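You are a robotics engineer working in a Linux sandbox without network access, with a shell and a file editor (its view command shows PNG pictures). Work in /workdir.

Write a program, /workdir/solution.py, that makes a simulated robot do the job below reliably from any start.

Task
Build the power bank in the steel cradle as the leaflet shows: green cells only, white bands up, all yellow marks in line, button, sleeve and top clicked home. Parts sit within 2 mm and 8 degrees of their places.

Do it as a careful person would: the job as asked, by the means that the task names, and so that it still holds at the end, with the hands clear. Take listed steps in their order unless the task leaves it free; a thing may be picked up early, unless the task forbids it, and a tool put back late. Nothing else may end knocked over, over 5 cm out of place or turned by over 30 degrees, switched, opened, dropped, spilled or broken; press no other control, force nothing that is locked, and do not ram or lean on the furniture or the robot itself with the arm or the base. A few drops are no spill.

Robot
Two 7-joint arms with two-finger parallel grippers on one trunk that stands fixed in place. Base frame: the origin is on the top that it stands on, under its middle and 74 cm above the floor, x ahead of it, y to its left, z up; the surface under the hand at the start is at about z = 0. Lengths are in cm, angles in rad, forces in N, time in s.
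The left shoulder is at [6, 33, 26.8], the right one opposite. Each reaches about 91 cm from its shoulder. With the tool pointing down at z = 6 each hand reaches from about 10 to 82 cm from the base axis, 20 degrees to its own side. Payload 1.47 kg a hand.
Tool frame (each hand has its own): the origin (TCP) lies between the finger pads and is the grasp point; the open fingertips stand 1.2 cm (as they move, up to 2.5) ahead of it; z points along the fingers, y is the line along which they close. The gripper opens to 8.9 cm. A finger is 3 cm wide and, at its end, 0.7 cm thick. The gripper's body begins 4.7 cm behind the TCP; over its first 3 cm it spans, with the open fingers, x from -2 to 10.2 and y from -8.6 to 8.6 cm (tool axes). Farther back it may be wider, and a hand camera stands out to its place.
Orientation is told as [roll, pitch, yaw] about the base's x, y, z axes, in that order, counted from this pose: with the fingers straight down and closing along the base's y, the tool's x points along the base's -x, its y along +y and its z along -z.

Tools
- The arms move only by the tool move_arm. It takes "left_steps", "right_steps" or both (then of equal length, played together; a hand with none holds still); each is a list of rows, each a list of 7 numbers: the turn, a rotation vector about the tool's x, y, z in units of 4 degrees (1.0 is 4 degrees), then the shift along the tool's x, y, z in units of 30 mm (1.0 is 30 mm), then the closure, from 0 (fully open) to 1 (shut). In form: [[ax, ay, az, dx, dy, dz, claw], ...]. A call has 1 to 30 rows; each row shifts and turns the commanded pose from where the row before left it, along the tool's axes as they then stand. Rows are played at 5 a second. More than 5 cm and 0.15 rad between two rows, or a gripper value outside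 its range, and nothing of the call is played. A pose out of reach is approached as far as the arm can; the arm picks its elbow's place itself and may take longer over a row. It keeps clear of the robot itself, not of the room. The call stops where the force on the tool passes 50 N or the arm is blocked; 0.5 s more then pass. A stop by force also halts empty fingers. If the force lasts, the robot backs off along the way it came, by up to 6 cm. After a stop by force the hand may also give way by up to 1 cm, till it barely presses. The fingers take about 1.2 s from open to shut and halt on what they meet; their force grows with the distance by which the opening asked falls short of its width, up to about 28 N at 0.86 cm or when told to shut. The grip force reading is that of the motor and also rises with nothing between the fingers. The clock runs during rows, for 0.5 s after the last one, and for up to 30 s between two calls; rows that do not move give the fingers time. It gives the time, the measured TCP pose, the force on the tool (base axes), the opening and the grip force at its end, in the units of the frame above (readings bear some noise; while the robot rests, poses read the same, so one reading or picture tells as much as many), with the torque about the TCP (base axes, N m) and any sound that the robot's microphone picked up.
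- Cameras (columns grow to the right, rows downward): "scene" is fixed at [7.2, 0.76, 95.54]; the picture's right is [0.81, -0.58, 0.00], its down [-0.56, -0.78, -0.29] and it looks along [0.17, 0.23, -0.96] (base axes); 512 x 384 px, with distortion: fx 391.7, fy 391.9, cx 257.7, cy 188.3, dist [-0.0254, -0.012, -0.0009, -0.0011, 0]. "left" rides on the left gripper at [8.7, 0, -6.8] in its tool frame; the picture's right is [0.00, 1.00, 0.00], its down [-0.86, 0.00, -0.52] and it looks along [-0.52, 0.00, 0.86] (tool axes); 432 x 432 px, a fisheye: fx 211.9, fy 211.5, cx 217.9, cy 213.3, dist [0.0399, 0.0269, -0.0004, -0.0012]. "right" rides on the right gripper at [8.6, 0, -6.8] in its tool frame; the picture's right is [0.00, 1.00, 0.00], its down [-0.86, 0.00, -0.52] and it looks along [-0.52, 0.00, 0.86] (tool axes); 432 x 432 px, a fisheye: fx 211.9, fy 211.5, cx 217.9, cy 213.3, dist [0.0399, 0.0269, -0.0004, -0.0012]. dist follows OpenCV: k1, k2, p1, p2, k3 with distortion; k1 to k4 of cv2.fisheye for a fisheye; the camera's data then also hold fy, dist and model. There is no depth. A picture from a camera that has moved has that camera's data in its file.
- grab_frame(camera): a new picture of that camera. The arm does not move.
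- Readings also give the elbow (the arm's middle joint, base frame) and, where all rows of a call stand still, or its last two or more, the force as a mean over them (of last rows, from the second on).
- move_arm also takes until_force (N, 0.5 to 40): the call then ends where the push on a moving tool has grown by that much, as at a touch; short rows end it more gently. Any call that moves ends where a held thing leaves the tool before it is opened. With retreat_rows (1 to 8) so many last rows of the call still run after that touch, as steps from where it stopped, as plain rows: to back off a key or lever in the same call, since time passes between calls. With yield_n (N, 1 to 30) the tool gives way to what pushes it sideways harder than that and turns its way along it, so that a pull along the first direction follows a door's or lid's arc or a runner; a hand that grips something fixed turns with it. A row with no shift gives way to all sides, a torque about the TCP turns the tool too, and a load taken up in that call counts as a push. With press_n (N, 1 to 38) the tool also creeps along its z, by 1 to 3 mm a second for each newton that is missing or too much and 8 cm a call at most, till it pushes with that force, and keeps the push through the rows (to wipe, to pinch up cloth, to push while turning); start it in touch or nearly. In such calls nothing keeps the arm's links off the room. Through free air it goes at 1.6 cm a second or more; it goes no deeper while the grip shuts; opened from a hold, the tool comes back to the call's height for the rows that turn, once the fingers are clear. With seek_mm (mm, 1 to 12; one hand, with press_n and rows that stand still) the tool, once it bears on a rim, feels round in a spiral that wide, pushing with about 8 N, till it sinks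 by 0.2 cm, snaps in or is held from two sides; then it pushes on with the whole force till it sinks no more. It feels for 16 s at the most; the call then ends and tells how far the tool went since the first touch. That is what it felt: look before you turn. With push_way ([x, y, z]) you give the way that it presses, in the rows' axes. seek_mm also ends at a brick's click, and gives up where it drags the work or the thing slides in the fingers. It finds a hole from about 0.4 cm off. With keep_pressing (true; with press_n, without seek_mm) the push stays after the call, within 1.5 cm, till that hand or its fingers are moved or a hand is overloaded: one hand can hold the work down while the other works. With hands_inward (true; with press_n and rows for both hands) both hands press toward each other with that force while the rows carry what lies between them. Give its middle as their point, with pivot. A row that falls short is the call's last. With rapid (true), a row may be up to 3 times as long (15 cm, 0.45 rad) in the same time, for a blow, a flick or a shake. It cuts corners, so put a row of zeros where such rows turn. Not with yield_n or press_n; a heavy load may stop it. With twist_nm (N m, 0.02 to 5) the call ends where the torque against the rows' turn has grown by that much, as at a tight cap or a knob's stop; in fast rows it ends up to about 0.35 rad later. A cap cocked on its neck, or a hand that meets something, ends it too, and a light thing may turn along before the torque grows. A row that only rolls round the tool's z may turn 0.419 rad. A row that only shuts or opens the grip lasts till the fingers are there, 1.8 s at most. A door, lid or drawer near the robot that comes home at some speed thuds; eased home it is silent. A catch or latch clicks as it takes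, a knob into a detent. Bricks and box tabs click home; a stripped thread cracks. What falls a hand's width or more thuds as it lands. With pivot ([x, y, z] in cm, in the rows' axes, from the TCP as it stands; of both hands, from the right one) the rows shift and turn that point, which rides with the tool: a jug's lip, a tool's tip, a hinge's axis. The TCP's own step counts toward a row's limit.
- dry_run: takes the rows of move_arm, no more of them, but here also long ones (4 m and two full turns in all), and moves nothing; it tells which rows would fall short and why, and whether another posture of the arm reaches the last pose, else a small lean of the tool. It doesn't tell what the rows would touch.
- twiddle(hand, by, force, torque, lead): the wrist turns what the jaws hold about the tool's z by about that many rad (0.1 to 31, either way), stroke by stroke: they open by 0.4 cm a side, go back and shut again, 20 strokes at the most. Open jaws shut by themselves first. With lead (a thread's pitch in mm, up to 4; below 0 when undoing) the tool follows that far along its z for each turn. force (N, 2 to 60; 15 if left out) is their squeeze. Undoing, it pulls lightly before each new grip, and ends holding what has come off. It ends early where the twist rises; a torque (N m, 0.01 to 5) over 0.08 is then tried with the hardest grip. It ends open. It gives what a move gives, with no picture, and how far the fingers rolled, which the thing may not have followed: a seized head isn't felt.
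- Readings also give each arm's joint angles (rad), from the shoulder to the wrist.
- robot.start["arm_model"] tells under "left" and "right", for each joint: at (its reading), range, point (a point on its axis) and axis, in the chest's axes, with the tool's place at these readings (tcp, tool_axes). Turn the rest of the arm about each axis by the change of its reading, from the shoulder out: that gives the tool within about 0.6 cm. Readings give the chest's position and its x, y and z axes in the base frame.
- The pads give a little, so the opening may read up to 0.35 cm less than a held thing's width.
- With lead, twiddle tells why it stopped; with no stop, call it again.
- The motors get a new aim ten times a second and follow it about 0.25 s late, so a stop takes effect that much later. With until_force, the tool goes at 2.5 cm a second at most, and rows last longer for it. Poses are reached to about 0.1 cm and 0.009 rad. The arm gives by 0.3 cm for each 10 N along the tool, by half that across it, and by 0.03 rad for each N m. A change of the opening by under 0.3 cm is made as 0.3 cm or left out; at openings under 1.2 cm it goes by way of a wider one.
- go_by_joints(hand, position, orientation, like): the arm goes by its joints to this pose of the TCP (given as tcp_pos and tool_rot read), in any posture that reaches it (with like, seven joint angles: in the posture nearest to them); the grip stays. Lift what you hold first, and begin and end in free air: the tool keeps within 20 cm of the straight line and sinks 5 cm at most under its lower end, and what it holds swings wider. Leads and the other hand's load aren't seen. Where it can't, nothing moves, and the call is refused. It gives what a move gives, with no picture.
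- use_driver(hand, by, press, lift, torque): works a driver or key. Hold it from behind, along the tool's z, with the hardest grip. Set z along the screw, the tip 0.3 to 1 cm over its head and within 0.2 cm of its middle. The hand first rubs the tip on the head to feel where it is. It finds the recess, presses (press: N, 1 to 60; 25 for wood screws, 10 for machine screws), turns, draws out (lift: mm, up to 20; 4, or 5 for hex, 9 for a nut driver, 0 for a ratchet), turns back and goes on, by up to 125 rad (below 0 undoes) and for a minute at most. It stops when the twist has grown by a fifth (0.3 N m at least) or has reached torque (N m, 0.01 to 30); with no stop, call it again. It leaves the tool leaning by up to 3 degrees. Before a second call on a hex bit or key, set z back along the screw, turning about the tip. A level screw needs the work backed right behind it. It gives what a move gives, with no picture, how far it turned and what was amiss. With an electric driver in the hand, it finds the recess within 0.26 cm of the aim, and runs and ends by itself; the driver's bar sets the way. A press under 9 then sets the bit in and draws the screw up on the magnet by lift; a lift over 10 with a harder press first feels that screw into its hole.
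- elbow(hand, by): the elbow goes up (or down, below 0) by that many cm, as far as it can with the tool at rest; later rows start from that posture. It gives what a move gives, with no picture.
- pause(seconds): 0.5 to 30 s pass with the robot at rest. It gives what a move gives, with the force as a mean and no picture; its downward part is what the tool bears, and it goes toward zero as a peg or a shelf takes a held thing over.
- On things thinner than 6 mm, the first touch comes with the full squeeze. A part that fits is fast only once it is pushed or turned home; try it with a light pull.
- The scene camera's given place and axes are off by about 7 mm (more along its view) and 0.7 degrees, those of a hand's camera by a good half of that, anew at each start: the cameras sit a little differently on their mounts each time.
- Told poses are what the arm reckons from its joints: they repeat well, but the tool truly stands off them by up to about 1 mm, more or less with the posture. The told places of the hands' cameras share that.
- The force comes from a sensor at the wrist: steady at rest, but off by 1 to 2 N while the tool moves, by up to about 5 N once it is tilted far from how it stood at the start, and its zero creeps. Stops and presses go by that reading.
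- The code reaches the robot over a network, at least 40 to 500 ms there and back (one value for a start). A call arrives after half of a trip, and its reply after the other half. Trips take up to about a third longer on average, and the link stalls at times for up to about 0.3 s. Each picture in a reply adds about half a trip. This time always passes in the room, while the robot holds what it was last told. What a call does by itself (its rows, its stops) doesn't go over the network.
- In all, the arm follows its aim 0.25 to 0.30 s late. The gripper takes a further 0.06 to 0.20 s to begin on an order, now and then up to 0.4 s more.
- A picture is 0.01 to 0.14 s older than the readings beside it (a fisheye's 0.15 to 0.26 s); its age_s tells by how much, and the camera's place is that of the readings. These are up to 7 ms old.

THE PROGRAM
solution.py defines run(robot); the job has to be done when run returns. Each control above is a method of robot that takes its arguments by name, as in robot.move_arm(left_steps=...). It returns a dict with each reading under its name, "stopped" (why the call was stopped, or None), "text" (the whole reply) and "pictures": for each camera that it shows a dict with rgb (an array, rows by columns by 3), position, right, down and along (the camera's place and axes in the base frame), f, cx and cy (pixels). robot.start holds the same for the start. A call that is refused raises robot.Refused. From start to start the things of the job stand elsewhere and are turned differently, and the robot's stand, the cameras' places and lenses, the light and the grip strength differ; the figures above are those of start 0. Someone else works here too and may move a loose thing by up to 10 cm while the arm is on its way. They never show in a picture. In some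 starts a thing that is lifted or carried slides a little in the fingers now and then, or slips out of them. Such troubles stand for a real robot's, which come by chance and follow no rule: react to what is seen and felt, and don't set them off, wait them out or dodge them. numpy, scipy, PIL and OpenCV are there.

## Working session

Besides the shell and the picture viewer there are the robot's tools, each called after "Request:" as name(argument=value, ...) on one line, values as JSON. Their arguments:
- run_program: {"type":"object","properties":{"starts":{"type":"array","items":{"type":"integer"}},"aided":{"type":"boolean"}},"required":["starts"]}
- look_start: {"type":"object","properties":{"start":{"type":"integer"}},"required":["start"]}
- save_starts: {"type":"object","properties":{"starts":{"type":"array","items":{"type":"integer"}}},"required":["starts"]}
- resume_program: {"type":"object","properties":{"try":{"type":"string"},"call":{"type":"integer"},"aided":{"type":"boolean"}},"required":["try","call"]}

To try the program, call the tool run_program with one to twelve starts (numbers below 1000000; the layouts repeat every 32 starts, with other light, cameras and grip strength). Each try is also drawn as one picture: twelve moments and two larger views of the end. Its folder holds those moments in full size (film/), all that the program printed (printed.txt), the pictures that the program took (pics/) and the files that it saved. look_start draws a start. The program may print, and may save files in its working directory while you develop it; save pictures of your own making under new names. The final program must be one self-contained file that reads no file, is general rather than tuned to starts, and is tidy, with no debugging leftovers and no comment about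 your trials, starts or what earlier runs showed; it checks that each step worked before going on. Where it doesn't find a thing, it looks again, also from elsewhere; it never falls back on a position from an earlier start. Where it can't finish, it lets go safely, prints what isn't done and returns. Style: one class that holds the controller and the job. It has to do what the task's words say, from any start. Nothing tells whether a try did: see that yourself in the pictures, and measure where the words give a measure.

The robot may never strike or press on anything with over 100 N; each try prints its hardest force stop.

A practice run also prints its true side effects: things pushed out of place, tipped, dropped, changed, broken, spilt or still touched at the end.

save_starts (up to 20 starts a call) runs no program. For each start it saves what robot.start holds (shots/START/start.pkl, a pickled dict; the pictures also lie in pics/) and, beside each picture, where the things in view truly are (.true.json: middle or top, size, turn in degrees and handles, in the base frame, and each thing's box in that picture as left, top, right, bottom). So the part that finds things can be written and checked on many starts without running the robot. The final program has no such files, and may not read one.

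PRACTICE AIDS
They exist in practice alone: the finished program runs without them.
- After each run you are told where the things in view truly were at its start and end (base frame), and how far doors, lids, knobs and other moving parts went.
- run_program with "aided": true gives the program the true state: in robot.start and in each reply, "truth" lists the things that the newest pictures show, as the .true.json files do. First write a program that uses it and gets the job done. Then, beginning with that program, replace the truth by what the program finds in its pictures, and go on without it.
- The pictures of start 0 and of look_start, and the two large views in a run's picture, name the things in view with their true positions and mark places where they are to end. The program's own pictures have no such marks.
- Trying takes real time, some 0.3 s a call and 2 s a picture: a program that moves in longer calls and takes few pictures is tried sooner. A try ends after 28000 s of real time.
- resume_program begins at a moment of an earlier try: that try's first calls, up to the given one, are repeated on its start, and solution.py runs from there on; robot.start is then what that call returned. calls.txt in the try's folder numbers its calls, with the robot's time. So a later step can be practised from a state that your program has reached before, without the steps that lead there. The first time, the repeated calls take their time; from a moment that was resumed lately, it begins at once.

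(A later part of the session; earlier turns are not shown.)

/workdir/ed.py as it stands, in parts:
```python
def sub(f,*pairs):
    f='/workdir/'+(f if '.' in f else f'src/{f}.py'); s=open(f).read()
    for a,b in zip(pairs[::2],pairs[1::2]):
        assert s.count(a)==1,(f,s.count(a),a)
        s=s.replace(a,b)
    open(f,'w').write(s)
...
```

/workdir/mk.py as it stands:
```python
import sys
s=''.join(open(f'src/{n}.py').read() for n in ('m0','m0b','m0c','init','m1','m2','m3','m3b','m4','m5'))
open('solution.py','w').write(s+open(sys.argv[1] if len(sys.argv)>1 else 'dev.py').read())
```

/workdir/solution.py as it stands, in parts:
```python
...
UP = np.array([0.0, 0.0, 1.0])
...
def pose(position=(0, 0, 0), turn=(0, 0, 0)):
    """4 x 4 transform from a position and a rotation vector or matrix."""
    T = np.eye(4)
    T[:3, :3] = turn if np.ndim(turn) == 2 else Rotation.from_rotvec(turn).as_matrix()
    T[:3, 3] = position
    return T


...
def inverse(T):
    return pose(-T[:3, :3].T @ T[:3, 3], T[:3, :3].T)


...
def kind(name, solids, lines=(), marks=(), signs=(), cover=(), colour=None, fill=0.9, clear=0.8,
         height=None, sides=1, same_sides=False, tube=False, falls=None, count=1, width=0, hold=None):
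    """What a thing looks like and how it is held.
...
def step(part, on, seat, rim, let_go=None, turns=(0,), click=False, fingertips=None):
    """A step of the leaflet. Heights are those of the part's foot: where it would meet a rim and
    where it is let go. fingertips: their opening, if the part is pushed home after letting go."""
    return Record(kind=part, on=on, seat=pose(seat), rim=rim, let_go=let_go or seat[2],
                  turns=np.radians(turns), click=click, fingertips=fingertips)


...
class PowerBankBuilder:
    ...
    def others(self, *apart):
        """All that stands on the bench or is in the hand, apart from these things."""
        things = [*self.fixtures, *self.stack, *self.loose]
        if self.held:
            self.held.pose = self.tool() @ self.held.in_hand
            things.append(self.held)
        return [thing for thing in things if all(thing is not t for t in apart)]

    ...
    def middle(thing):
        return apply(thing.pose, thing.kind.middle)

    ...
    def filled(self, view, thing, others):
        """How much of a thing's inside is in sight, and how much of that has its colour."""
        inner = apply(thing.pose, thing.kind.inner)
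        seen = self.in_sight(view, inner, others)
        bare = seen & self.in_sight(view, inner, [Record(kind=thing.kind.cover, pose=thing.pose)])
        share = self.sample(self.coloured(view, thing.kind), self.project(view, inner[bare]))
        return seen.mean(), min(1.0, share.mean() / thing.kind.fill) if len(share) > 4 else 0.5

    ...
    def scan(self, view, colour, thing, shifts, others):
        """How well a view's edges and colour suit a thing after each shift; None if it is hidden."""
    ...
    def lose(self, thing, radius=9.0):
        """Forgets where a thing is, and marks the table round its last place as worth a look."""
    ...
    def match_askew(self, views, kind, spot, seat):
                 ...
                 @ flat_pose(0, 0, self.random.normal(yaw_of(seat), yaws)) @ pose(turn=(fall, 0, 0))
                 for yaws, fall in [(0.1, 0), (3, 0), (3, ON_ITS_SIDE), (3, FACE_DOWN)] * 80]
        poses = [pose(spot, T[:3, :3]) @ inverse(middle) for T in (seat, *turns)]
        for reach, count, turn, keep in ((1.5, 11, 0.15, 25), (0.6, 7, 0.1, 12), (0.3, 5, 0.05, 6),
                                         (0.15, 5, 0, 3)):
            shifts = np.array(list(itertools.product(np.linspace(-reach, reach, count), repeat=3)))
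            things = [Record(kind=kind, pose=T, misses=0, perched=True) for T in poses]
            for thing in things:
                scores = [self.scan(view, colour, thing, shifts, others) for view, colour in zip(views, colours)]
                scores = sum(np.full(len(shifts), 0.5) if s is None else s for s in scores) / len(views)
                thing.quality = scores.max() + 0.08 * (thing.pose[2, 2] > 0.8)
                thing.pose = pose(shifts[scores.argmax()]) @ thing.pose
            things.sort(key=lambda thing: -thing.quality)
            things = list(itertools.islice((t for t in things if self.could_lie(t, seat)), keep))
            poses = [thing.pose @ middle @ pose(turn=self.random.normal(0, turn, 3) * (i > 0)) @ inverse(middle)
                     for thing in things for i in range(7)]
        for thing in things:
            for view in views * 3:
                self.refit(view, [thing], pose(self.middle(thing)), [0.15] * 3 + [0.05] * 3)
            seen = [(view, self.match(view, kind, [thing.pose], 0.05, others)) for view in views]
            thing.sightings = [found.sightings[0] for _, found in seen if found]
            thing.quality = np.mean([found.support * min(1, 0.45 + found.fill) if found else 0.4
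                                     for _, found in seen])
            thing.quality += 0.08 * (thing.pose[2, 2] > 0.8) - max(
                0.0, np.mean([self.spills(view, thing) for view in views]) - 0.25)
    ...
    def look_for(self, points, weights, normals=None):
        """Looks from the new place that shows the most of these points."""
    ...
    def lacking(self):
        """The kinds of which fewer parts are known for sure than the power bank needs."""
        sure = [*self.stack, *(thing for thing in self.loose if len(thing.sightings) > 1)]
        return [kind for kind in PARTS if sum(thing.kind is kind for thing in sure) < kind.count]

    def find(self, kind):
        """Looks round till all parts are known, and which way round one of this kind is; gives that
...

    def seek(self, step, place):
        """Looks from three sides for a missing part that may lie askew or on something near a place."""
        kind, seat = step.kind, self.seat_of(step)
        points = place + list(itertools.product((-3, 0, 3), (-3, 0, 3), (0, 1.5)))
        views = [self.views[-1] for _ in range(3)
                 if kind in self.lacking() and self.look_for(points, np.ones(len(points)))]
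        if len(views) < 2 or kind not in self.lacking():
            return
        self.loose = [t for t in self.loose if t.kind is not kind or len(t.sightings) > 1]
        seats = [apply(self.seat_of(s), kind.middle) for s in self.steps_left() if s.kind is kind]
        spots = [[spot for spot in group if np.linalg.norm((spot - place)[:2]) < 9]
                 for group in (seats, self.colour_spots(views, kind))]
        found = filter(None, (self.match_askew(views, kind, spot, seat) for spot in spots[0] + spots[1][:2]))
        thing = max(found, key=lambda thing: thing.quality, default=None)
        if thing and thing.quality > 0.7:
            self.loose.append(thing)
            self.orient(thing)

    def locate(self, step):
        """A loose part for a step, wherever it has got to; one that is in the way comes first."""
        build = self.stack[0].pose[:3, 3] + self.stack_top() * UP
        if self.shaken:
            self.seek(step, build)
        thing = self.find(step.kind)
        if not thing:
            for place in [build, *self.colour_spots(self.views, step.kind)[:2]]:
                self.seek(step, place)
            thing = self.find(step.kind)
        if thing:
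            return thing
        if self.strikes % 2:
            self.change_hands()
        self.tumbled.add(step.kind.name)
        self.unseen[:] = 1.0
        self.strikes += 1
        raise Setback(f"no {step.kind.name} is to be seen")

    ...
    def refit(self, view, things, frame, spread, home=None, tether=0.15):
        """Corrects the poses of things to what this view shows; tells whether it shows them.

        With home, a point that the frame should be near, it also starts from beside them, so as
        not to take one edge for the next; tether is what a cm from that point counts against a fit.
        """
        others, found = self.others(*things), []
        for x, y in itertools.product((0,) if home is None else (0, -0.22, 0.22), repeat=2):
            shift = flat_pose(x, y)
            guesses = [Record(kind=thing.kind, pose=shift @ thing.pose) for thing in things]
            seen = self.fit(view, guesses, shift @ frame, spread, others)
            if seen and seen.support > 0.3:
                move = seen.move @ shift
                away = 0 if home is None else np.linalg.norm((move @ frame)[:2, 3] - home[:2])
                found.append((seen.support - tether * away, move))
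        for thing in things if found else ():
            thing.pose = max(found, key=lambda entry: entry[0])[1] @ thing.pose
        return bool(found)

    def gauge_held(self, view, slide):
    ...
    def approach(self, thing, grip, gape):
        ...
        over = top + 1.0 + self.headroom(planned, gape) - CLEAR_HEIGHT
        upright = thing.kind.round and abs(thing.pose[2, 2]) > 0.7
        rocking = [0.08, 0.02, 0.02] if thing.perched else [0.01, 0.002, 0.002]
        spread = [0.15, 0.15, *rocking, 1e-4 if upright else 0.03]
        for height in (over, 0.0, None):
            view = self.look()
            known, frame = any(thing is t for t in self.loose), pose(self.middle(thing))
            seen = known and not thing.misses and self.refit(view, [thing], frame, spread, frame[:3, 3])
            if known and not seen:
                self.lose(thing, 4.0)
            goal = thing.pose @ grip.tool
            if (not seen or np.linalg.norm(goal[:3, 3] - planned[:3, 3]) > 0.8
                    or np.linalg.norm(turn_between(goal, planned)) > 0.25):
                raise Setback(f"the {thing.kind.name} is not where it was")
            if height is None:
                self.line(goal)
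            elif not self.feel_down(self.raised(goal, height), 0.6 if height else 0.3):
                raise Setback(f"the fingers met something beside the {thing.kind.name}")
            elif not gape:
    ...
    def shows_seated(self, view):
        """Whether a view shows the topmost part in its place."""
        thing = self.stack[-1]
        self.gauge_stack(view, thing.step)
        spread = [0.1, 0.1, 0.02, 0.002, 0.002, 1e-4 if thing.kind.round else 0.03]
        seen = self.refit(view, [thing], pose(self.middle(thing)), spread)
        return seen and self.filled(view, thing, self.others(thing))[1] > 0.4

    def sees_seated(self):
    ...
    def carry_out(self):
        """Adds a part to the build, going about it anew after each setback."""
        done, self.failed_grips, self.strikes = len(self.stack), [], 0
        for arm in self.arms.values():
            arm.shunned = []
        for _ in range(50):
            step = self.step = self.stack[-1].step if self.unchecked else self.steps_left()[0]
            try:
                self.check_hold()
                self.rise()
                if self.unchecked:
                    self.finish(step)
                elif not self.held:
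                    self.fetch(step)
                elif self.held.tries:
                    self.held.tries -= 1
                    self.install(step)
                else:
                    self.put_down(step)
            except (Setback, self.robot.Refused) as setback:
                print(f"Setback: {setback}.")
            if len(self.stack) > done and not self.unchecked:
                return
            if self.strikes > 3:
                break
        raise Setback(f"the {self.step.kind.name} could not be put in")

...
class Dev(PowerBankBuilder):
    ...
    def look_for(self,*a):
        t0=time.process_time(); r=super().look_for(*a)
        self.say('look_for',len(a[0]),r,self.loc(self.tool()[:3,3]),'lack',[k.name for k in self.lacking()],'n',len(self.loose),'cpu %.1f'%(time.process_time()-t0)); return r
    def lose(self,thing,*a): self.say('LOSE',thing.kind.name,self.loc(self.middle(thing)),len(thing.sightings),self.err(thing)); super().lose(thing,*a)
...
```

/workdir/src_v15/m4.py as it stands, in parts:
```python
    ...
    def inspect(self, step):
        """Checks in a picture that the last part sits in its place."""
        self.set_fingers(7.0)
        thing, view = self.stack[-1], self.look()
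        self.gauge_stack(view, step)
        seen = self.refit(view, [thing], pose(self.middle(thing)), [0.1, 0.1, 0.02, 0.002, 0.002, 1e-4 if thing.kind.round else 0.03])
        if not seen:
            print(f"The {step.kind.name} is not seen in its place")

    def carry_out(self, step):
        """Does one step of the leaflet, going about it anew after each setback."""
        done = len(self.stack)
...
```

```bash
cd /workdir && cat dev.py | head -90; awk '/LOCATED cap/{f=1} /DROP board/{f=0} f' runs/030_start4002/dev.txt | cut -c1-200 | head -90
```

```text
NAMES={'steel cradle':'cradle','black cell shell':'shell','green cell':'cell','white contact cap':'cap','blue charge board':'board','orange button':'button','teal sleeve':'sleeve','black top cap':'top'}
class Dev(PowerBankBuilder):
    def __init__(self,robot):
        super().__init__(robot); self.log=[]; self.dumps=[]; self.truth=robot.start.get('truth',[]); self.ncall=0; self.npic=0
    def loc(self,p): return apply(inverse(self.stack[0].pose),p) if self.stack else np.array(p)
    def say(self,*a): print('[%d t%.0f p%d]'%(self.ncall,self.state['t'],self.npic),*a)
    def call(self,control,**a):
        try: r=super().call(control,**a)
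        except self.robot.Refused as e:
            self.log.append((control,a,None)); self.say('REFUSED',control,e,self.joints(),np.array(a.get('like',[]))); raise
        self.ncall+=1; self.log.append((control,a,r))
        if control=='grab_frame': self.truth=r.get('truth',[]); self.npic+=1
        ex=[l.split('; the commanded')[0][:170] for l in r['text'].split('\n') if not l.startswith(('left_','right_','t:','chest','left joints','truth','picture','head pan'))]
        ex=[e for e in ex if e and not e.startswith(('paused','forces'))]
        if control!='grab_frame' and (r.get('stopped') or 'heard' in r['text'] or 'press_n' in a):
            self.say('   ',control,{k:v for k,v in a.items() if k in('press_n','seek_mm')} or '','tcp',self.loc(self.tool()[:3,3]),'foot %.2f'%self.foot_height() if self.held else '','F',self.reading('ft_force'),'op',self.opening(),[e.replace('the force on the tool changed by as much as was asked','touch') for e in ex])
        return r
    def err(self,thing):
        c=[t for t in self.truth if NAMES.get(t['name'])==thing.kind.name]
        if not c: return ''
        m=apply(thing.pose,[0,0,c[0]['size'][2]/2] if c[0]['tilt']<30 else thing.kind.middle); t=min(c,key=lambda t:np.linalg.norm(m-t['centre']))
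        dy=np.degrees(wrap(yaw_of(thing.pose)-np.radians(t['yaw'])))
        if thing.kind.round: dy=0
        if thing.kind is SLEEVE: dy=(dy+45)%90-45
        return '%s err %s %.1f tilt %.0f/%d'%(thing.kind.name,self.loc(m)-self.loc(t['centre']),dy,np.degrees(np.arccos(np.clip(thing.pose[2,2],-1,1))),t['tilt'])
    def look_for(self,*a):
        t0=time.process_time(); r=super().look_for(*a)
        self.say('look_for',len(a[0]),r,self.loc(self.tool()[:3,3]),'lack',[k.name for k in self.lacking()],'n',len(self.loose),'cpu %.1f'%(time.process_time()-t0)); return r
    def lose(self,thing,*a): self.say('LOSE',thing.kind.name,self.loc(self.middle(thing)),len(thing.sightings),self.err(thing)); super().lose(thing,*a)
    def take(self,thing,grip):
        self.say('== take',self.hand,self.err(thing),self.loc(self.middle(thing)),'cost %.1f room %.1f tries %d'%(grip.cost,grip.room,grip.tries)); super().take(thing,grip)
    def pull(self,thing,grip):
        self.say('== pull',self.hand,self.err(thing),self.loc(self.middle(thing)),'cost %.1f room %.1f'%(grip.cost,grip.room),grip.pull); super().pull(thing,grip)
        self.say('  pulled',[(self.loc(t['centre']),t['tilt']) for t in self.truth if NAMES.get(t['name'])==thing.kind.name])
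    def gauge_held(self,view,spread):
        b=self.held.in_hand.copy(); r=super().gauge_held(view,spread); self.held.pose=self.tool()@self.held.in_hand
        self.say('  held s%.2f'%r,self.held.in_hand[:3,3]-b[:3,3],np.degrees(b[:3,:3]@turn_between(b,self.held.in_hand)),self.err(self.held)); return r
    def gauge_stack(self,view,step):
        self.dumps.append(dict(n=self.npic,hand=view.hand,mount=self.mounts[view.hand].copy(),step=[s is step for s in STEPS].index(True),stack=[(t.kind.name,t.pose.copy(),t.seat) for t in self.stack],others=[(t.kind.name,t.pose.copy()) for t in self.others(*self.stack)],robot=view.robot))
        b=self.seat_of(step); super().gauge_stack(view,step); g=next(t for t in self.stack if t.kind is step.on)
        self.say('  stack',self.loc(self.seat_of(step)[:3,3])[:2],'moved',(self.loc(self.seat_of(step)[:3,3])-self.loc(b[:3,3]))[:2],self.err(g))
    def shows_seated(self,view):
        t=self.stack[-1]; r=super().shows_seated(view); o=self.others(t)
        s=self.fit(view,[t],pose(self.middle(t)),[0.05,0.05,0.3,0.05,0.05,1e-4],o)
        self.say('  DONE',r,self.err(t),'sup %.2f'%s.support if s else None,s and s.change,'fill %.2f %.2f'%self.filled(view,t,o)); return r
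    def match_askew(self,views,kind,spot,seat):
        t0=time.process_time(); r=super().match_askew(views,kind,spot,seat)
        self.say('  askew',self.loc(spot),r and ('q %.2f'%r.quality,self.loc(self.middle(r)),self.err(r)),'cpu %.0f'%(time.process_time()-t0)); return r
    def add_to_build(self,step,turn): super().add_to_build(step,turn); self.say('  ADD',step.kind.name,step.seat[:2,3])
    def change_hands(self): super().change_hands(); self.say('HAND',self.hand)
    def turning_grip(self,thing):
        t0=time.process_time(); g=super().turning_grip(thing)
        if g:
            T=thing.pose@g.tool; P=g.stand@g.tool
            self.say('  turning',self.hand,self.err(thing),'lean %.0f -> %.0f'%(np.degrees(np.arcsin(T[2,0])),np.degrees(np.arcsin(P[2,0]))),'w',g.width,'worth %.1f room %.1f q5 %.1f'%(g.worth,g.room,g.plan.posture[4]),'cpu %.1f'%(time.process_time()-t0))
        else: self.say('  turning NONE',self.hand,self.err(thing),self.loc(self.middle(thing)),'cpu %.1f'%(time.process_time()-t0))
        return g
    def put_down(self,step):
        k=self.held.kind; super().put_down(step); self.say('  put down',self.loc(self.tool()[:3,3]),[(self.loc(t['centre']),t['tilt']) for t in self.truth if NAMES.get(t['name'])==k.name])
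    def route(self,a,b,w):
        t0=time.process_time(); p=super().route(a,b,w)
        if p is None or len(p)>2:
            T=self.tools_at(np.vstack([np.linspace(x,y,10) for x,y in zip(p,p[1:])])) if p else None
            self.say('  route',p and len(p),'zmax %.0f lean %.0f'%(T[:,2,3].max(),np.degrees(np.arccos(np.clip(-T[:,2,2],-1,1))).max()) if p else '','cpu %.1f'%(time.process_time()-t0))
        return p


def run(robot):
    global time
    import pickle,time,traceback
    np.set_printoptions(precision=2,suppress=True,linewidth=200)
    import sys; out=sys.stdout; sys.stdout=open('dev.txt','w',buffering=1)
    j=Dev(robot)
    try: j.build()
    except Exception: print(traceback.format_exc())
    j.say('END',len(j.stack),'cpu %.0f'%time.process_time(),'MB',__import__('resource').getrusage(0).ru_maxrss//1024,'mount',j.mounts['left'][:3,3])
    pickle.dump(j.dumps,open('dumps.pkl','wb')); pickle.dump((robot.start,j.log),open('log.pkl','wb')); sys.stdout.close(); sys.stdout=out
    print('stack',len(j.stack),'setbacks',open('dev.txt').read().count('Setback:'))
[377 t947 p81] LOCATED cap err [ 0.28 -0.27 -1.19] -7.8 tilt 0/25 [13.79 -1.38  0.45] perched False
[377 t947 p81]   turning left cap err [ 0.28 -0.27 -1.19] -7.8 tilt 0/25 lean 0 -> 0 w 4.45 worth 0.7 room 2.6 q5 0.4 cpu 6.6
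[377 t947 p81] == take left cap err [ 0.28 -0.27 -1.19] -7.8 tilt 0/25 [13.79 -1.38  0.45] cost 1.1 room 2.6 tries 0
[381 t961 p82] LOSE cap [13.79 -1.38  0.45] 3 cap err [ 0.28 -0.27 -1.19] -7.8 tilt 0/25
Setback: the cap is not where it was.
[384 t968 p83] look_for 30 True [-4.96 -2.34 14.97] lack ['cap'] n 4 cpu 3.6
[388 t977 p84] look_for 43 True [  8.99 -11.33  14.96] lack ['cap'] n 5 cpu 4.4
[391 t985 p85] look_for 33 True [21.97 -7.78 15.  ] lack ['cap'] n 5 cpu 4.1
[394 t994 p86] look_for 33 True [21.44 -0.74 15.01] lack ['cap'] n 5 cpu 3.8
[397 t1002 p87] look_for 33 True [-2.54 -0.79 15.02] lack [] n 5 cpu 3.4
[401 t1011 p88] look_for 4 True [15.27 14.26 15.03] lack [] n 5 cpu 2.8
[401 t1011 p88]   route 3 zmax 16 lean 4 cpu 0.0
[405 t1020 p89] look_for 4 True [-0.77 14.29 14.98] lack [] n 5 cpu 2.3
[408 t1026 p90] look_for 4 True [ 7.24  6.26 20.99] lack [] n 5 cpu 3.6
[408 t1026 p90]   turning left cap err [-0.07  0.03 -1.19] -7.5 tilt 0/25 lean -0 -> -0 w 4.45 worth 0.4 room 1.8 q5 0.5 cpu 7.5
[408 t1026 p90] == take left cap err [-0.07  0.03 -1.19] -7.5 tilt 0/25 [13.41 -1.08  0.45] cost 2.0 room 1.8 tries 0
[414 t1047 p91] LOSE cap [13.41 -1.1   0.45] 3 cap err [-0.07  0.03 -1.19] -7.5 tilt 0/25
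Setback: the cap is not where it was.
[417 t1055 p92] look_for 27 True [10.99 -2.33 14.97] lack ['cap'] n 5 cpu 2.9
[420 t1062 p93] look_for 19 True [22.   -8.66 15.01] lack ['cap'] n 5 cpu 3.0
[423 t1068 p94] look_for 32 True [29.99 -8.71 20.99] lack [] n 5 cpu 1.9
[423 t1068 p94]   turning left cap err [ 0.37  0.08 -1.19] -0.8 tilt 0/25 lean 0 -> 0 w 4.45 worth -0.8 room 1.5 q5 0.5 cpu 9.2
[423 t1068 p94] == take left cap err [ 0.37  0.08 -1.19] -0.8 tilt 0/25 [13.83 -1.01  0.45] cost 6.9 room 1.5 tries 0
[427 t1084 p95] LOSE cap [13.81 -1.05  0.45] 2 cap err [ 0.35  0.05 -1.19] -1.7 tilt 0/25
Setback: the cap is not where it was.
[430 t1090 p96] look_for 26 True [ 2.98 -2.34 14.96] lack ['cap'] n 4 cpu 5.2
[434 t1104 p97] look_for 45 True [ 9.01  7.62 15.02] lack ['cap'] n 4 cpu 3.9
[434 t1104 p97]   route 3 zmax 15 lean 1 cpu 0.1
[440 t1122 p98] look_for 27 True [-18.01 -11.31  14.97] lack ['cap'] n 4 cpu 7.4
[440 t1122 p98]   route 4 zmax 16 lean 45 cpu 5.9
[450 t1148 p99] look_for 26 True [  7.03 -40.27  15.  ] lack ['cap'] n 4 cpu 10.3
[450 t1148 p99]   route 7 zmax 23 lean 45 cpu 5.7
[461 t1180 p100] look_for 22 True [-17.97 -11.24  15.04] lack ['cap'] n 4 cpu 11.0
[461 t1180 p100]   route 6 zmax 52 lean 60 cpu 16.7
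[473 t1222 p101] look_for 22 True [-20.03 -39.28  15.01] lack ['cap'] n 4 cpu 22.0
[473 t1222 p101]   route 5 zmax 35 lean 29 cpu 5.2
[481 t1245 p102] look_for 14 True [ 23.11 -13.28  14.99] lack ['cap'] n 4 cpu 11.8
[485 t1254 p103] look_for 10 True [-3.01 -7.36 15.01] lack ['cap'] n 4 cpu 4.3
[488 t1266 p104] look_for 21 True [ 14.06 -13.35  21.02] lack ['cap'] n 5 cpu 7.5
[492 t1275 p105] look_for 21 True [-2.25  0.12 15.02] lack ['cap'] n 5 cpu 3.4
[495 t1282 p106] look_for 21 True [21.71 -1.2  14.95] lack ['cap'] n 5 cpu 3.1
[498 t1289 p107] LOSE cap [13.74 -1.18  0.45] 1 cap err [ 0.21 -0.06 -1.19] -5.1 tilt 0/25
[498 t1289 p107] look_for 21 True [ 5.72  6.83 14.95] lack ['cap'] n 4 cpu 2.3
[501 t1297 p108] look_for 106 True [11.02 -0.34 14.97] lack ['cap'] n 5 cpu 3.4
[504 t1305 p109] look_for 102 True [13.94  5.67 14.97] lack ['cap'] n 5 cpu 4.9
[508 t1317 p110] LOSE cap [13.52 -0.98  0.45] 1 cap err [ 0.04  0.12 -1.19] 176.9 tilt 0/25
[508 t1317 p110] look_for 80 True [ 6.03  5.71 15.01] lack ['cap'] n 4 cpu 4.6
[512 t1329 p111] look_for 102 True [21.98 -5.37 14.98] lack ['cap'] n 5 cpu 3.8
[515 t1336 p112] look_for 28 True [-4.98  0.68 20.99] lack ['cap'] n 5 cpu 2.5
[518 t1342 p113] LOSE cap [13.15 -0.83  0.45] 1 cap err [-0.35  0.32 -1.19] -2.5 tilt 0/25
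[518 t1342 p113] look_for 88 True [ 5.07 -8.79 14.95] lack ['cap'] n 5 cpu 2.6
[521 t1350 p114] look_for 63 True [ 5.99 -4.31 21.  ] lack [] n 5 cpu 3.0
[525 t1360 p115] look_for 10 True [ 3.86 -0.08 14.98] lack ['cap'] n 5 cpu 2.3
[528 t1367 p116] look_for 45 True [14.54  6.73 15.02] lack ['cap'] n 4 cpu 2.9
[532 t1378 p117] look_for 63 True [ 31.08 -15.35  14.97] lack ['cap'] n 4 cpu 5.0
[532 t1378 p117]   route 3 zmax 16 lean 3 cpu 0.2
[537 t1395 p118] look_for 38 True [-18.03 -11.36  14.99] lack ['cap'] n 4 cpu 7.2
[537 t1395 p118]   route 5 zmax 16 lean 36 cpu 2.9
[546 t1420 p119] look_for 33 True [ 14.1  -37.34  14.98] lack ['cap'] n 4 cpu 9.4
[546 t1420 p119]   route 3 zmax 15 lean 15 cpu 0.4
[551 t1438 p120] look_for 27 True [ 12.18 -39.31  15.02] lack ['cap'] n 4 cpu 7.3
[551 t1438 p120]   route 6 zmax 24 lean 38 cpu 8.6
[560 t1466 p121] look_for 21 True [-2.92 -7.36 14.99] lack ['cap'] n 5 cpu 12.3
[564 t1477 p122] look_for 53 True [14.02 -0.38 14.97] lack ['cap'] n 5 cpu 4.2
[567 t1485 p123] look_for 46 True [-1.96 -0.4  20.99] lack [] n 5 cpu 4.6
[567 t1485 p123]   turning left cap err [ 0.26 -0.01 -1.19] -3.4 tilt 0/25 lean 0 -> 0 w 4.45 worth -0.8 room 4.0 q5 0.2 cpu 12.2
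[567 t1485 p123] == take left cap err [ 0.26 -0.01 -1.19] -3.4 tilt 0/25 [13.77 -1.06  0.45] cost 6.8 room 4.0 tries 0
[571 t1506 p124] LOSE cap [13.78 -1.08  0.45] 2 cap err [ 0.27 -0.03 -1.19] -4.2 tilt 0/25
Setback: the cap is not where it was.
[574 t1513 p125] look_for 21 True [ 2.99  5.62 15.03] lack ['cap'] n 4 cpu 2.8
[577 t1523 p126] look_for 264 True [-14.89  -7.42  15.01] lack ['cap'] n 4 cpu 6.8
[581 t1536 p127] look_for 151 True [ 22.1  -10.18  15.01] lack ['cap'] n 4 cpu 5.2
[584 t1546 p128] look_for 74 True [ 16.19 -19.25  20.98] lack ['cap'] n 4 cpu 6.1
[589 t1563 p129] look_for 52 True [ 23.15 -16.18  15.  ] lack ['cap'] n 4 cpu 4.4
[589 t1563 p129]   route 6 zmax 56 lean 58 cpu 13.9
[601 t1603 p130] look_for 40 True [-20.69 -43.47  14.99] lack ['cap'] n 4 cpu 18.9
[601 t1603 p130]   route 6 zmax 56 lean 58 cpu 6.7
[610 t1628 p131] look_for 25 True [17.89 13.77 20.96] lack ['cap'] n 4 cpu 9.2
[610 t1628 p131]   route 4 zmax 21 lean 35 cpu 3.4
[619 t1650 p132] look_for 13 True [  9.16 -16.34  14.96] lack ['cap'] n 5 cpu 7.2
[619 t1650 p132]   route 4 zmax 15 lean 35 cpu 2.9
[626 t1668 p133] look_for 13 True [ 6.14  0.27 15.01] lack ['cap'] n 5 cpu 5.6
[629 t1675 p134] look_for 13 True [22.13 -7.67 21.02] lack [] n 5 cpu 2.4
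[632 t1682 p135] look_for 8 True [15.9  -0.82 21.  ] lack [] n 5 cpu 2.4
[635 t1688 p136] look_for 8 True [ 5.09  6.15 15.  ] lack [] n 5 cpu 3.6
[638 t1695 p137] LOSE cap [13.51 -1.18  0.45] 2 cap err [ 0.01 -0.13 -1.19] 1.7 tilt 0/25
[638 t1695 p137] look_for 8 True [13.14  6.2  14.96] lack ['cap'] n 4 cpu 3.0
[641 t1704 p138] look_for 98 True [19.12 -8.26 15.01] lack ['cap'] n 5 cpu 2.4
[644 t1710 p139] look_for 241 True [ 0.1  -5.31 14.97] lack ['cap'] n 5 cpu 3.4
[648 t1721 p140] look_for 153 True [ 21.84 -16.6   15.  ] lack [] n 5 cpu 3.0
```

```bash
cd /workdir && awk '/LOCATED button/{f=1} /DROP sleeve/{f=0} f' runs/030_start4018/dev.txt | grep -v -E "look_for|route" | cut -c1-210 | head -70
```

```text
[827 t2000 p187] LOCATED button err [ 0.15 -0.04 -0.  ] 0.0 tilt 90/90 [ -5.45 -11.77   0.59] perched False
[830 t2006 p188]   stack [-0.01  0.03] moved [-0.01 -0.03] cap err [-0.    0.06  0.02] -0.2 tilt 0/0
[830 t2006 p188]   DONE True board err [-0.02 -0.04 -0.1 ] 0.3 tilt 0/0 sup 0.65 [-0.    0.    0.    0.02 -0.    0.  ] fill 1.00 1.00
[841 t2033 p191]   turning left button err [ 0.1   0.01 -0.  ] 0.0 tilt 90/90 lean -0 -> -0 w 1.2 worth 0.7 room 2.5 q5 2.5 cpu 9.4
[841 t2033 p191]   turning NONE right button err [ 0.1   0.01 -0.  ] 0.0 tilt 90/90 [ -5.51 -11.73   0.59] cpu 1.9
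[841 t2033 p191] == take left button err [ 0.1   0.01 -0.  ] 0.0 tilt 90/90 [ -5.51 -11.73   0.59] cost 3.0 room 2.5 tries 0
Setback: the button is not where it was.
[857 t2078 p194]   turning left button err [ 0.12 -0.01 -0.  ] 0.0 tilt 90/90 lean 0 -> 63 w 1.2 worth 2.9 room 2.0 q5 2.5 cpu 10.4
[857 t2078 p194]   turning NONE right button err [ 0.12 -0.01 -0.  ] 0.0 tilt 90/90 [ -5.46 -11.7    0.59] cpu 1.5
[857 t2078 p194] == take left button err [ 0.12 -0.01 -0.  ] 0.0 tilt 90/90 [ -5.46 -11.7    0.59] cost 6.1 room 2.0 tries 0
[871 t2113 p198]   held s0.35 [-0.05  0.   -0.01] [-0.   -0.02  0.  ] button err [ 0.02 -0.13  0.  ] 0.0 tilt 90/90
[875 t2123 p198]     go_by_joints  tcp [-18.93  -3.76  11.37] foot 8.89 F [-0.1  0.5  0. ] op 0.0 ['stopped (left hand): the held thing left the tool']
[876 t2126 p198] LOSE button [-18.85  -2.42   9.36] 0 button err [-13.4    9.12   8.77] 0.0 tilt 27/90
Setback: the button slipped out of the fingers.
[899 t2176 p204]   turning left button err [-0.01  0.05 -0.  ] 0.0 tilt 90/90 lean -0 -> -0 w 1.1 worth 1.1 room 2.6 q5 -0.2 cpu 2.2
[899 t2176 p204]   turning NONE right button err [-0.01  0.05 -0.  ] 0.0 tilt 90/90 [-19.5   -3.05   0.59] cpu 0.9
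[899 t2176 p204] == take left button err [-0.01  0.05 -0.  ] 0.0 tilt 90/90 [-19.5   -3.05   0.59] cost 1.1 room 2.6 tries 0
[913 t2205 p208]   held s0.81 [-0.04  0.05 -0.01] [-0.   -0.    0.02] button err [-0.02  0.05  0.  ] 0.0 tilt 90/88
[915 t2213 p208]     go_by_joints  tcp [-18.85  -2.34  11.43] foot 9.39 F [0.4 0.3 0.1] op 0.0 ['stopped (left hand): the held thing left the tool']
[916 t2216 p208] LOSE button [-18.88  -2.39   9.38] 0 button err [0.6  0.7  8.79] 0.0 tilt 90/88
Setback: the button slipped out of the fingers.
[928 t2240 p211]   turning left button err [-0.   -0.   -0.04] 0.0 tilt 180/180 lean 0 -> 63 w 1.2 worth 4.1 room 3.0 q5 -0.1 cpu 4.3
[928 t2240 p211]   turning NONE right button err [-0.   -0.   -0.04] 0.0 tilt 180/180 [-19.71  -8.24   0.55] cpu 3.7
[928 t2240 p211] == take left button err [-0.   -0.   -0.04] 0.0 tilt 180/180 [-19.71  -8.24   0.55] cost 0.7 room 3.0 tries 0
[942 t2275 p215]   held s0.39 [-0.   -0.01 -0.  ] [ 0.   -0.01  0.02] button err [-0.02 -0.06 -0.04] 0.0 tilt 180/179
[945 t2286 p215]     go_by_joints  tcp [-9.42 -4.7  14.6 ] foot 13.55 F [0.5 0.1 0. ] op 0.0 ['heard: thud', 'stopped (left hand): the held thing left the tool']
[946 t2289 p215] LOSE button [-8.26 -3.27 13.01] 0 button err [11.43  5.08 12.42] 0.0 tilt 158/179
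Setback: the button slipped out of the fingers.
[979 t2364 p224]   turning left button err [-0.    0.02 -0.01] 0.0 tilt 90/90 lean -0 -> -0 w 1.1 worth 1.2 room 3.1 q5 0.0 cpu 6.7
[979 t2364 p224]   turning right button err [-0.    0.02 -0.01] 0.0 tilt 90/90 lean 30 -> 30 w 1.1 worth -0.6 room 1.5 q5 0.5 cpu 3.4
[979 t2364 p224] == take left button err [-0.    0.02 -0.01] 0.0 tilt 90/90 [ 2.06 12.2   0.59] cost 0.7 room 3.1 tries 0
[994 t2402 p228]   held s0.33 [ 0.02 -0.01  0.  ] [ 0.  0. -0.] button err [-0.02  0.02 -0.01] 0.0 tilt 90/90
[998 t2418 p228]     move_arm  tcp [-18.96  -2.74   2.68] foot 0.59 F [ 0.6 -0.1  0.5] op 1.08 ['stopped in row 11 (left hand): touch']
[999 t2419 p228]     move_arm  tcp [-18.96  -2.74   2.68] foot 0.59 F [0.5 0.1 0.5] op 1.08 ['stopped in row 2 (left hand): touch']
[1002 t2425 p228] LOSE button [-18.94  -2.68   0.58] 0 button err [-20.95 -14.87  -0.02] 0.0 tilt 90/90
[1004 t2427 p229]   put down [-18.93  -2.69  11.49] [(array([-18.91,  -2.68,   0.59]), 90)]
[1007 t2434 p230] == take left button err [ 0.04  0.02 -0.04] 0.0 tilt 0/90 [-18.88  -2.63   0.55] cost 0.6 room 3.5 tries 2
[1014 t2451 p232] LOSE button [-18.85  -2.62   0.55] 3 button err [ 0.07  0.06 -0.04] 0.0 tilt 0/90
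Setback: the button is not where it was.
[1053 t2544 p243]   turning left button err [ 0.1   0.01 -0.  ] 0.0 tilt 90/90 lean -0 -> 63 w 1.2 worth 4.2 room 3.8 q5 -0.1 cpu 7.0
[1053 t2544 p243] == take left button err [ 0.1   0.01 -0.  ] 0.0 tilt 90/90 [-18.81  -2.65   0.59] cost 0.7 room 3.8 tries 0
[1068 t2581 p247]   held s0.48 [ 0. -0.  0.] [0.   0.01 0.01] button err [-0.01  0.03 -0.01] 0.0 tilt 90/90
[1075 t2600 p247]     move_arm  tcp [-18.86  -9.71   2.69] foot 0.16 F [-0.1  0.6  0.9] op 1.15 ['stopped in row 11 (left hand): touch']
[1076 t2601 p247]     move_arm  tcp [-18.88  -9.73   2.69] foot 0.16 F [-0.2  0.8  1.1] op 1.15 ['stopped in row 3 (left hand): touch']
[1079 t2607 p247] LOSE button [-18.92  -8.47   0.64] 0 button err [-0.01 -5.92  0.05] 0.0 tilt 27/90
[1081 t2609 p248]   put down [-18.93  -9.7   11.16] [(array([-18.92,  -8.85,   0.59]), 0)]
[1086 t2620 p249] == take left button err [ 0.   -0.04 -0.04] 0.0 tilt 0/0 [-18.9   -8.91   0.55] cost 0.7 room 3.5 tries 2
[1100 t2649 p253]   held s0.40 [0.02 0.   0.  ] [-0.   -0.01  0.  ] button err [-0.03 -0.01 -0.05] 0.0 tilt 0/0
[1106 t2659 p254]   held s0.51 [-0.02  0.03  0.15] [0.   0.03 0.03] button err [ 0.06  0.   -0.15] 0.0 tilt 1/1
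[1106 t2659 p254]   stack [ 0.04 -0.68] moved [0.02 0.04] board err [ 0.   0.  -0.1] 0.1 tilt 0/0
[1110 t2667 p255]   held s0.72 [-0.01  0.01 -0.  ] [ 0.   -0.1   0.01] button err [-0.01  0.02 -0.09] 0.0 tilt 0/0
[1110 t2667 p255]   stack [ 0.04 -0.66] moved [-0.    0.01] board err [-0.    0.02 -0.09] 0.2 tilt 0/0
[1112 t2675 p255]     move_arm  tcp [ 0.02 -1.59 12.  ] foot 9.17 F [-0.4  0.2  1. ] op 1.15 ['stopped in row 10 (left hand): touch']
[1113 t2676 p255]     move_arm  tcp [ 0.04 -1.63 12.02] foot 9.20 F [-0.2  0.6  0.7] op 1.15 ['stopped in row 4 (left hand): touch']
[1114 t2679 p255]     move_arm {'press_n': 9} tcp [ 0.01 -1.6  11.91] foot 9.09 F [-1.5  0.6  8.6] op 1.15 ['heard: snap']
[1115 t2681 p255]     move_arm {'press_n': 1.5} tcp [ 0.03 -1.7  11.92] foot 9.09 F [0.1 0.4 2.5] op 1.15 []
[1116 t2683 p255]   ADD button [ 0.   -0.78]
[1120 t2688 p256]   stack [ 0.02 -0.65] moved [-0.03  0.02] board err [-0.03  0.03 -0.09] -0.2 tilt 0/0
[1120 t2688 p256]   DONE True button err [ 0.01  0.07 -0.04] 0.0 tilt 0/0 sup 0.92 [ 0.    0.   -0.01  0.01 -0.01  0.  ] fill 1.00 0.93
[1120 t2688 p256] == take left sleeve err [ 0.04 -0.    0.  ] 0.4 tilt 0/0 [  9.56 -11.01   2.7 ] cost 3.6 room 2.6 tries 2
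[1140 t2732 p260]   held s0.82 [-0.    0.05 -0.01] [ 0.02 -0.03 -0.1 ] sleeve err [ 0.05 -0.04  0.01] 0.5 tilt 0/0
[1142 t2744 p260] REFUSED go_by_joints it found no way there; nothing moved [ 1.28 -0.64 -0.73  2.79  1.95 -0.57 -2.36] [ 0.81 -0.38 -0.6   2.79  1.45  0.02 -1.95]
```

```bash
cd /workdir && cat runs/02[5-9]_start*/dev.txt runs/030_start*/dev.txt | grep DONE | python3 -c "
import sys,re,collections,numpy as np
d=collections.defaultdict(list)
for l in sys.stdin:
    m=re.search(r'DONE (\w+) (\w+) err \[(.*?)\] (\S+) tilt (\d+)/(\d+) sup ([\d.]+)',l)
    if not m: continue
    e=np.array(m[3].split(),float)
    ok=np.linalg.norm(e)<0.35 and int(m[6])<6
    d[m[2],ok].append(float(m[7]))
for k,v in sorted(d.items()): print(k,len(v),np.percentile(v,[0,2,10,50,100]).round(2))
"
```

```text
('board', np.False_) 2 [0.29 0.29 0.3  0.32 0.34]
('board', True) 38 [0.64 0.65 0.67 0.76 0.85]
('button', np.False_) 4 [0.28 0.29 0.31 0.43 0.65]
('button', True) 40 [0.15 0.52 0.88 0.93 1.  ]
('cap', np.False_) 2 [0.23 0.23 0.25 0.34 0.46]
('cap', True) 45 [0.66 0.69 0.75 0.83 0.96]
('cell', True) 177 [0.58 0.62 0.68 0.79 0.98]
('shell', True) 45 [0.52 0.52 0.54 0.61 0.79]
('sleeve', True) 34 [0.59 0.6  0.63 0.72 0.8 ]
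('top', True) 32 [0.6  0.63 0.65 0.74 0.84]
```

```bash
cd /workdir && cp -r src src_v28 && cat src/init.py && sed -n 1,30p src/m0.py && cat ed.py | head -30
```

```text
CLEAR_HEIGHT = 8.5  # cm; above this the hand clears all loose parts
SELF_GAP = 3.3  # cm that the links keep from each other
ELBOW_GAP, WRIST_GAP = 4.0, 2.0  # cm that these keep from the room
FINGER_LEEWAY = 1.3  # cm by which the fingers may come nearer
LEAST_ROOM = -0.7  # cm of the safety margins that may be used up where there is no other way
FOREARM_ROLL = 2.62  # rad; beyond it the robot swings the elbow out by itself
LEANS = np.radians([*range(-40, 71, 10), -35, 65])
MOUNT_SPREAD = np.array([0.3, 0.3, 0.4, 0.006, 0.006, 0.006])
JOINT_WEIGHTS = np.array([1, 1, 1, 1, 0.7, 0.7, 0.35])


class PowerBankBuilder:
    """Drives the arms, keeps a model of the bench from the hand cameras and builds the power bank."""

    def __init__(self, robot):
        self.robot, self.state = robot, dict(robot.start)
        self.random = np.random.default_rng(0)
        self.hand, self.claw = "left", {"left": 0.0, "right": 0.0}
        self.arms = {hand: self.read_arm(hand) for hand in self.claw}
        self.mounts = {hand: np.eye(4) for hand in self.claw}
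        self.views_taken, self.table_colour = {hand: 0 for hand in self.claw}, {}
        self.fixtures, self.stack, self.loose, self.landmarks, self.held = [], [], [], [], None
        self.step, self.unchecked, self.clicked, self.shaken = STEPS[0], False, set(), False
        self.tumbled, self.sleeve_up, self.failed_grips, self.strikes = set(), UP, [], 0
        self.last_view, self.lens, self.views = {}, {}, []
        self.patches, self.unseen = np.zeros((0, 3)), np.zeros(0)
        self.leaflet_scores = np.zeros((len(LEAFLET_LINES), len(LEAFLET_SHIFTS)))

"""Builds the power bank in the steel cradle, going by the hand cameras, force and sound.

Wire models of the cradle and the parts are fitted to the pictures, which also corrects the
cameras' mounts. Each part is taken, measured in the fingers, lowered in by touch, clicked home
where it has to be, and looked at again. A part that was moved or dropped is searched for, and
one that lies badly is first turned upright or brought to a free spot. Lengths are in cm.
"""
import itertools
from contextlib import suppress
from types import SimpleNamespace as Record

import cv2
import numpy as np
from scipy.ndimage import gaussian_filter, maximum_filter
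from scipy.spatial.transform import Rotation

UP = np.array([0.0, 0.0, 1.0])
TOOL_DOWN = np.diag([-1.0, 1.0, -1.0])
FULL_OPENING = 8.88
OTHER = {"left": "right", "right": "left"}

# Capsules of the left arm standing upright (link, from, to, radius); the right arm mirrors it.
ARM_CAPSULES = [
    (0, (0, 0, 3), (0, 0, 26.8), 5.0), (1, (0, 0, 26.8), (0, -6, 26.8), 4.8),
    (2, (0, -8, 26.8), (0, -8, 36.5), 4.7), (2, (0, -8, 36.5), (0, 0, 36.5), 4.7),
    (2, (0, 0, 36.5), (0, 0, 44), 4.7), (3, (0, 0, 45), (5.25, -3, 56.1), 4.5),
    (3, (5.25, -3, 56.1), (5.25, 5, 56.1), 4.4), (4, (5.25, 7.5, 56.1), (-2.5, 7.5, 64), 4.3),
    (4, (-2.5, 7.5, 64), (-2.5, 0, 64), 4.3), (4, (-2.5, 0, 64), (-2.5, 0, 71), 4.2),
    (5, (-2.5, 0, 72), (-2.5, 0, 76), 4.0), (5, (-2.5, 0, 76), (-2.5, 6, 85), 3.2),
    (5, (-2.5, 6, 85), (-2.5, 6, 90.4), 3.6), (6, (-2.5, 4.5, 90.4), (-2.5, -2, 90.4), 4.2),
def sub(f,*pairs):
    f='/workdir/'+(f if '.' in f else f'src/{f}.py'); s=open(f).read()
    for a,b in zip(pairs[::2],pairs[1::2]):
        assert s.count(a)==1,(f,s.count(a),a)
        s=s.replace(a,b)
    open(f,'w').write(s)
def between(f,a,b,new):
    f='/workdir/'+(f if '.' in f else f'src/{f}.py'); s=open(f).read(); i=s.index(a); k=s.index(b,i+1) if b else len(s)
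    open(f,'w').write(s[:i]+new+s[k:])
```

```bash
cd /workdir && python3 - <<'E'
from ed import *
sub('m4',
'''        views = [self.views[-1] for _ in range(3)
                 if kind in self.lacking() and self.look_for(points, np.ones(len(points)))]
        if len(views) < 2 or kind not in self.lacking():
            return
        self.loose = [t for t in self.loose if t.kind is not kind or len(t.sightings) > 1]
''','''        views = []
        while len(views) < 3 and kind in self.lacking() and self.look_for(points, np.ones(len(points))):
            views.append(self.views[-1])
            self.forget_doubtful(kind, place, 2.5)
        if len(views) < 2 or kind not in self.lacking():
            return
        self.forget_doubtful(kind, place, np.inf)
''',
'''    def seek(self, step, place):''',
'''    def forget_doubtful(self, kind, place, radius):
        """Forgets the parts of a kind that have been seen only once, within a radius of a place."""
        self.loose = [t for t in self.loose if t.kind is not kind or len(t.sightings) > 1
                      or np.linalg.norm((self.middle(t) - place)[:2]) > radius]

    def seek(self, step, place):''',
'''            self.seek(step, build)
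        thing = self.find(step.kind)
''','''            self.seek(step, build)
        if len(self.misfits) > 1 and np.linalg.norm(self.misfits[-1] - self.misfits[-2]) < 1.5:
            self.seek(step, self.misfits.pop())  # seen there from afar, it does not fit from close by
        thing = self.find(step.kind)
''',
'''            if known and not seen:
                self.lose(thing, 4.0)
''','''            if not seen:
                self.misfits.append(frame[:3, 3])
            if known and not seen:
                self.lose(thing, 4.0)
''',
'''        done, self.failed_grips, self.strikes = len(self.stack), [], 0
''','''        done, self.failed_grips, self.misfits, self.strikes = len(self.stack), [], [], 0
''',
'''to what this view shows; tells whether it shows them.''','''to what this view shows; tells how well it shows them (0..1).''',
'''                found.append((seen.support - tether * away, move))
        for thing in things if found else ():
            thing.pose = max(found, key=lambda entry: entry[0])[1] @ thing.pose
        return bool(found)
''','''                found.append((seen.support - tether * away, seen.support, move))
        _, support, move = max(found, key=lambda entry: entry[0], default=(0, 0, np.eye(4)))
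        for thing in things:
            thing.pose = move @ thing.pose
        return support
''',
'''        seen = self.refit(view, [thing], pose(self.middle(thing)), spread)
        return seen and self.filled(view, thing, self.others(thing))[1] > 0.4
''','''        support = self.refit(view, [thing], pose(self.middle(thing)), spread)
        return support > 0.6 * thing.kind.clear and self.filled(view, thing, self.others(thing))[1] > 0.4
''')
sub('init','''        self.tumbled, self.sleeve_up, self.failed_grips, self.strikes = set(), UP, [], 0
''','''        self.tumbled, self.sleeve_up = set(), UP
        self.failed_grips, self.misfits, self.strikes = [], [], 0
''')
sub('m3b','''                scores = [self.scan(view, colour, thing, shifts, others) for view, colour in zip(views, colours)]
''','''                scores = [self.scan(*pair, thing, shifts, others) for pair in zip(views, colours)]
''','''            poses = [thing.pose @ middle @ pose(turn=self.random.normal(0, turn, 3) * (i > 0)) @ inverse(middle)
                     for thing in things for i in range(7)]
''','''            poses = [thing.pose @ middle @ pose(turn=self.random.normal(0, turn, 3) * (i > 0))
                     @ inverse(middle) for thing in things for i in range(7)]
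''')
sub('m0','''where it has to be, and looked at again. A part that was moved or dropped is searched for, and
one that lies badly is first turned upright or brought to a free spot. Lengths are in cm.
''','''where it has to be, and looked at again. A part that was moved or dropped is searched for, on the
table and on the build, and one that lies badly is first turned upright or brought to a free spot.
Lengths are in cm.
''')
E
python3 mk.py final.py; cat final.py; awk 'length>110' solution.py | head; wc solution.py; python3 -m pyflakes solution.py 2>&1 | head; python3 -c "import solution"
```

```text
def run(robot):
    PowerBankBuilder(robot).build()
  2030  13089 113500 solution.py
python3.13: No module named pyflakes
```

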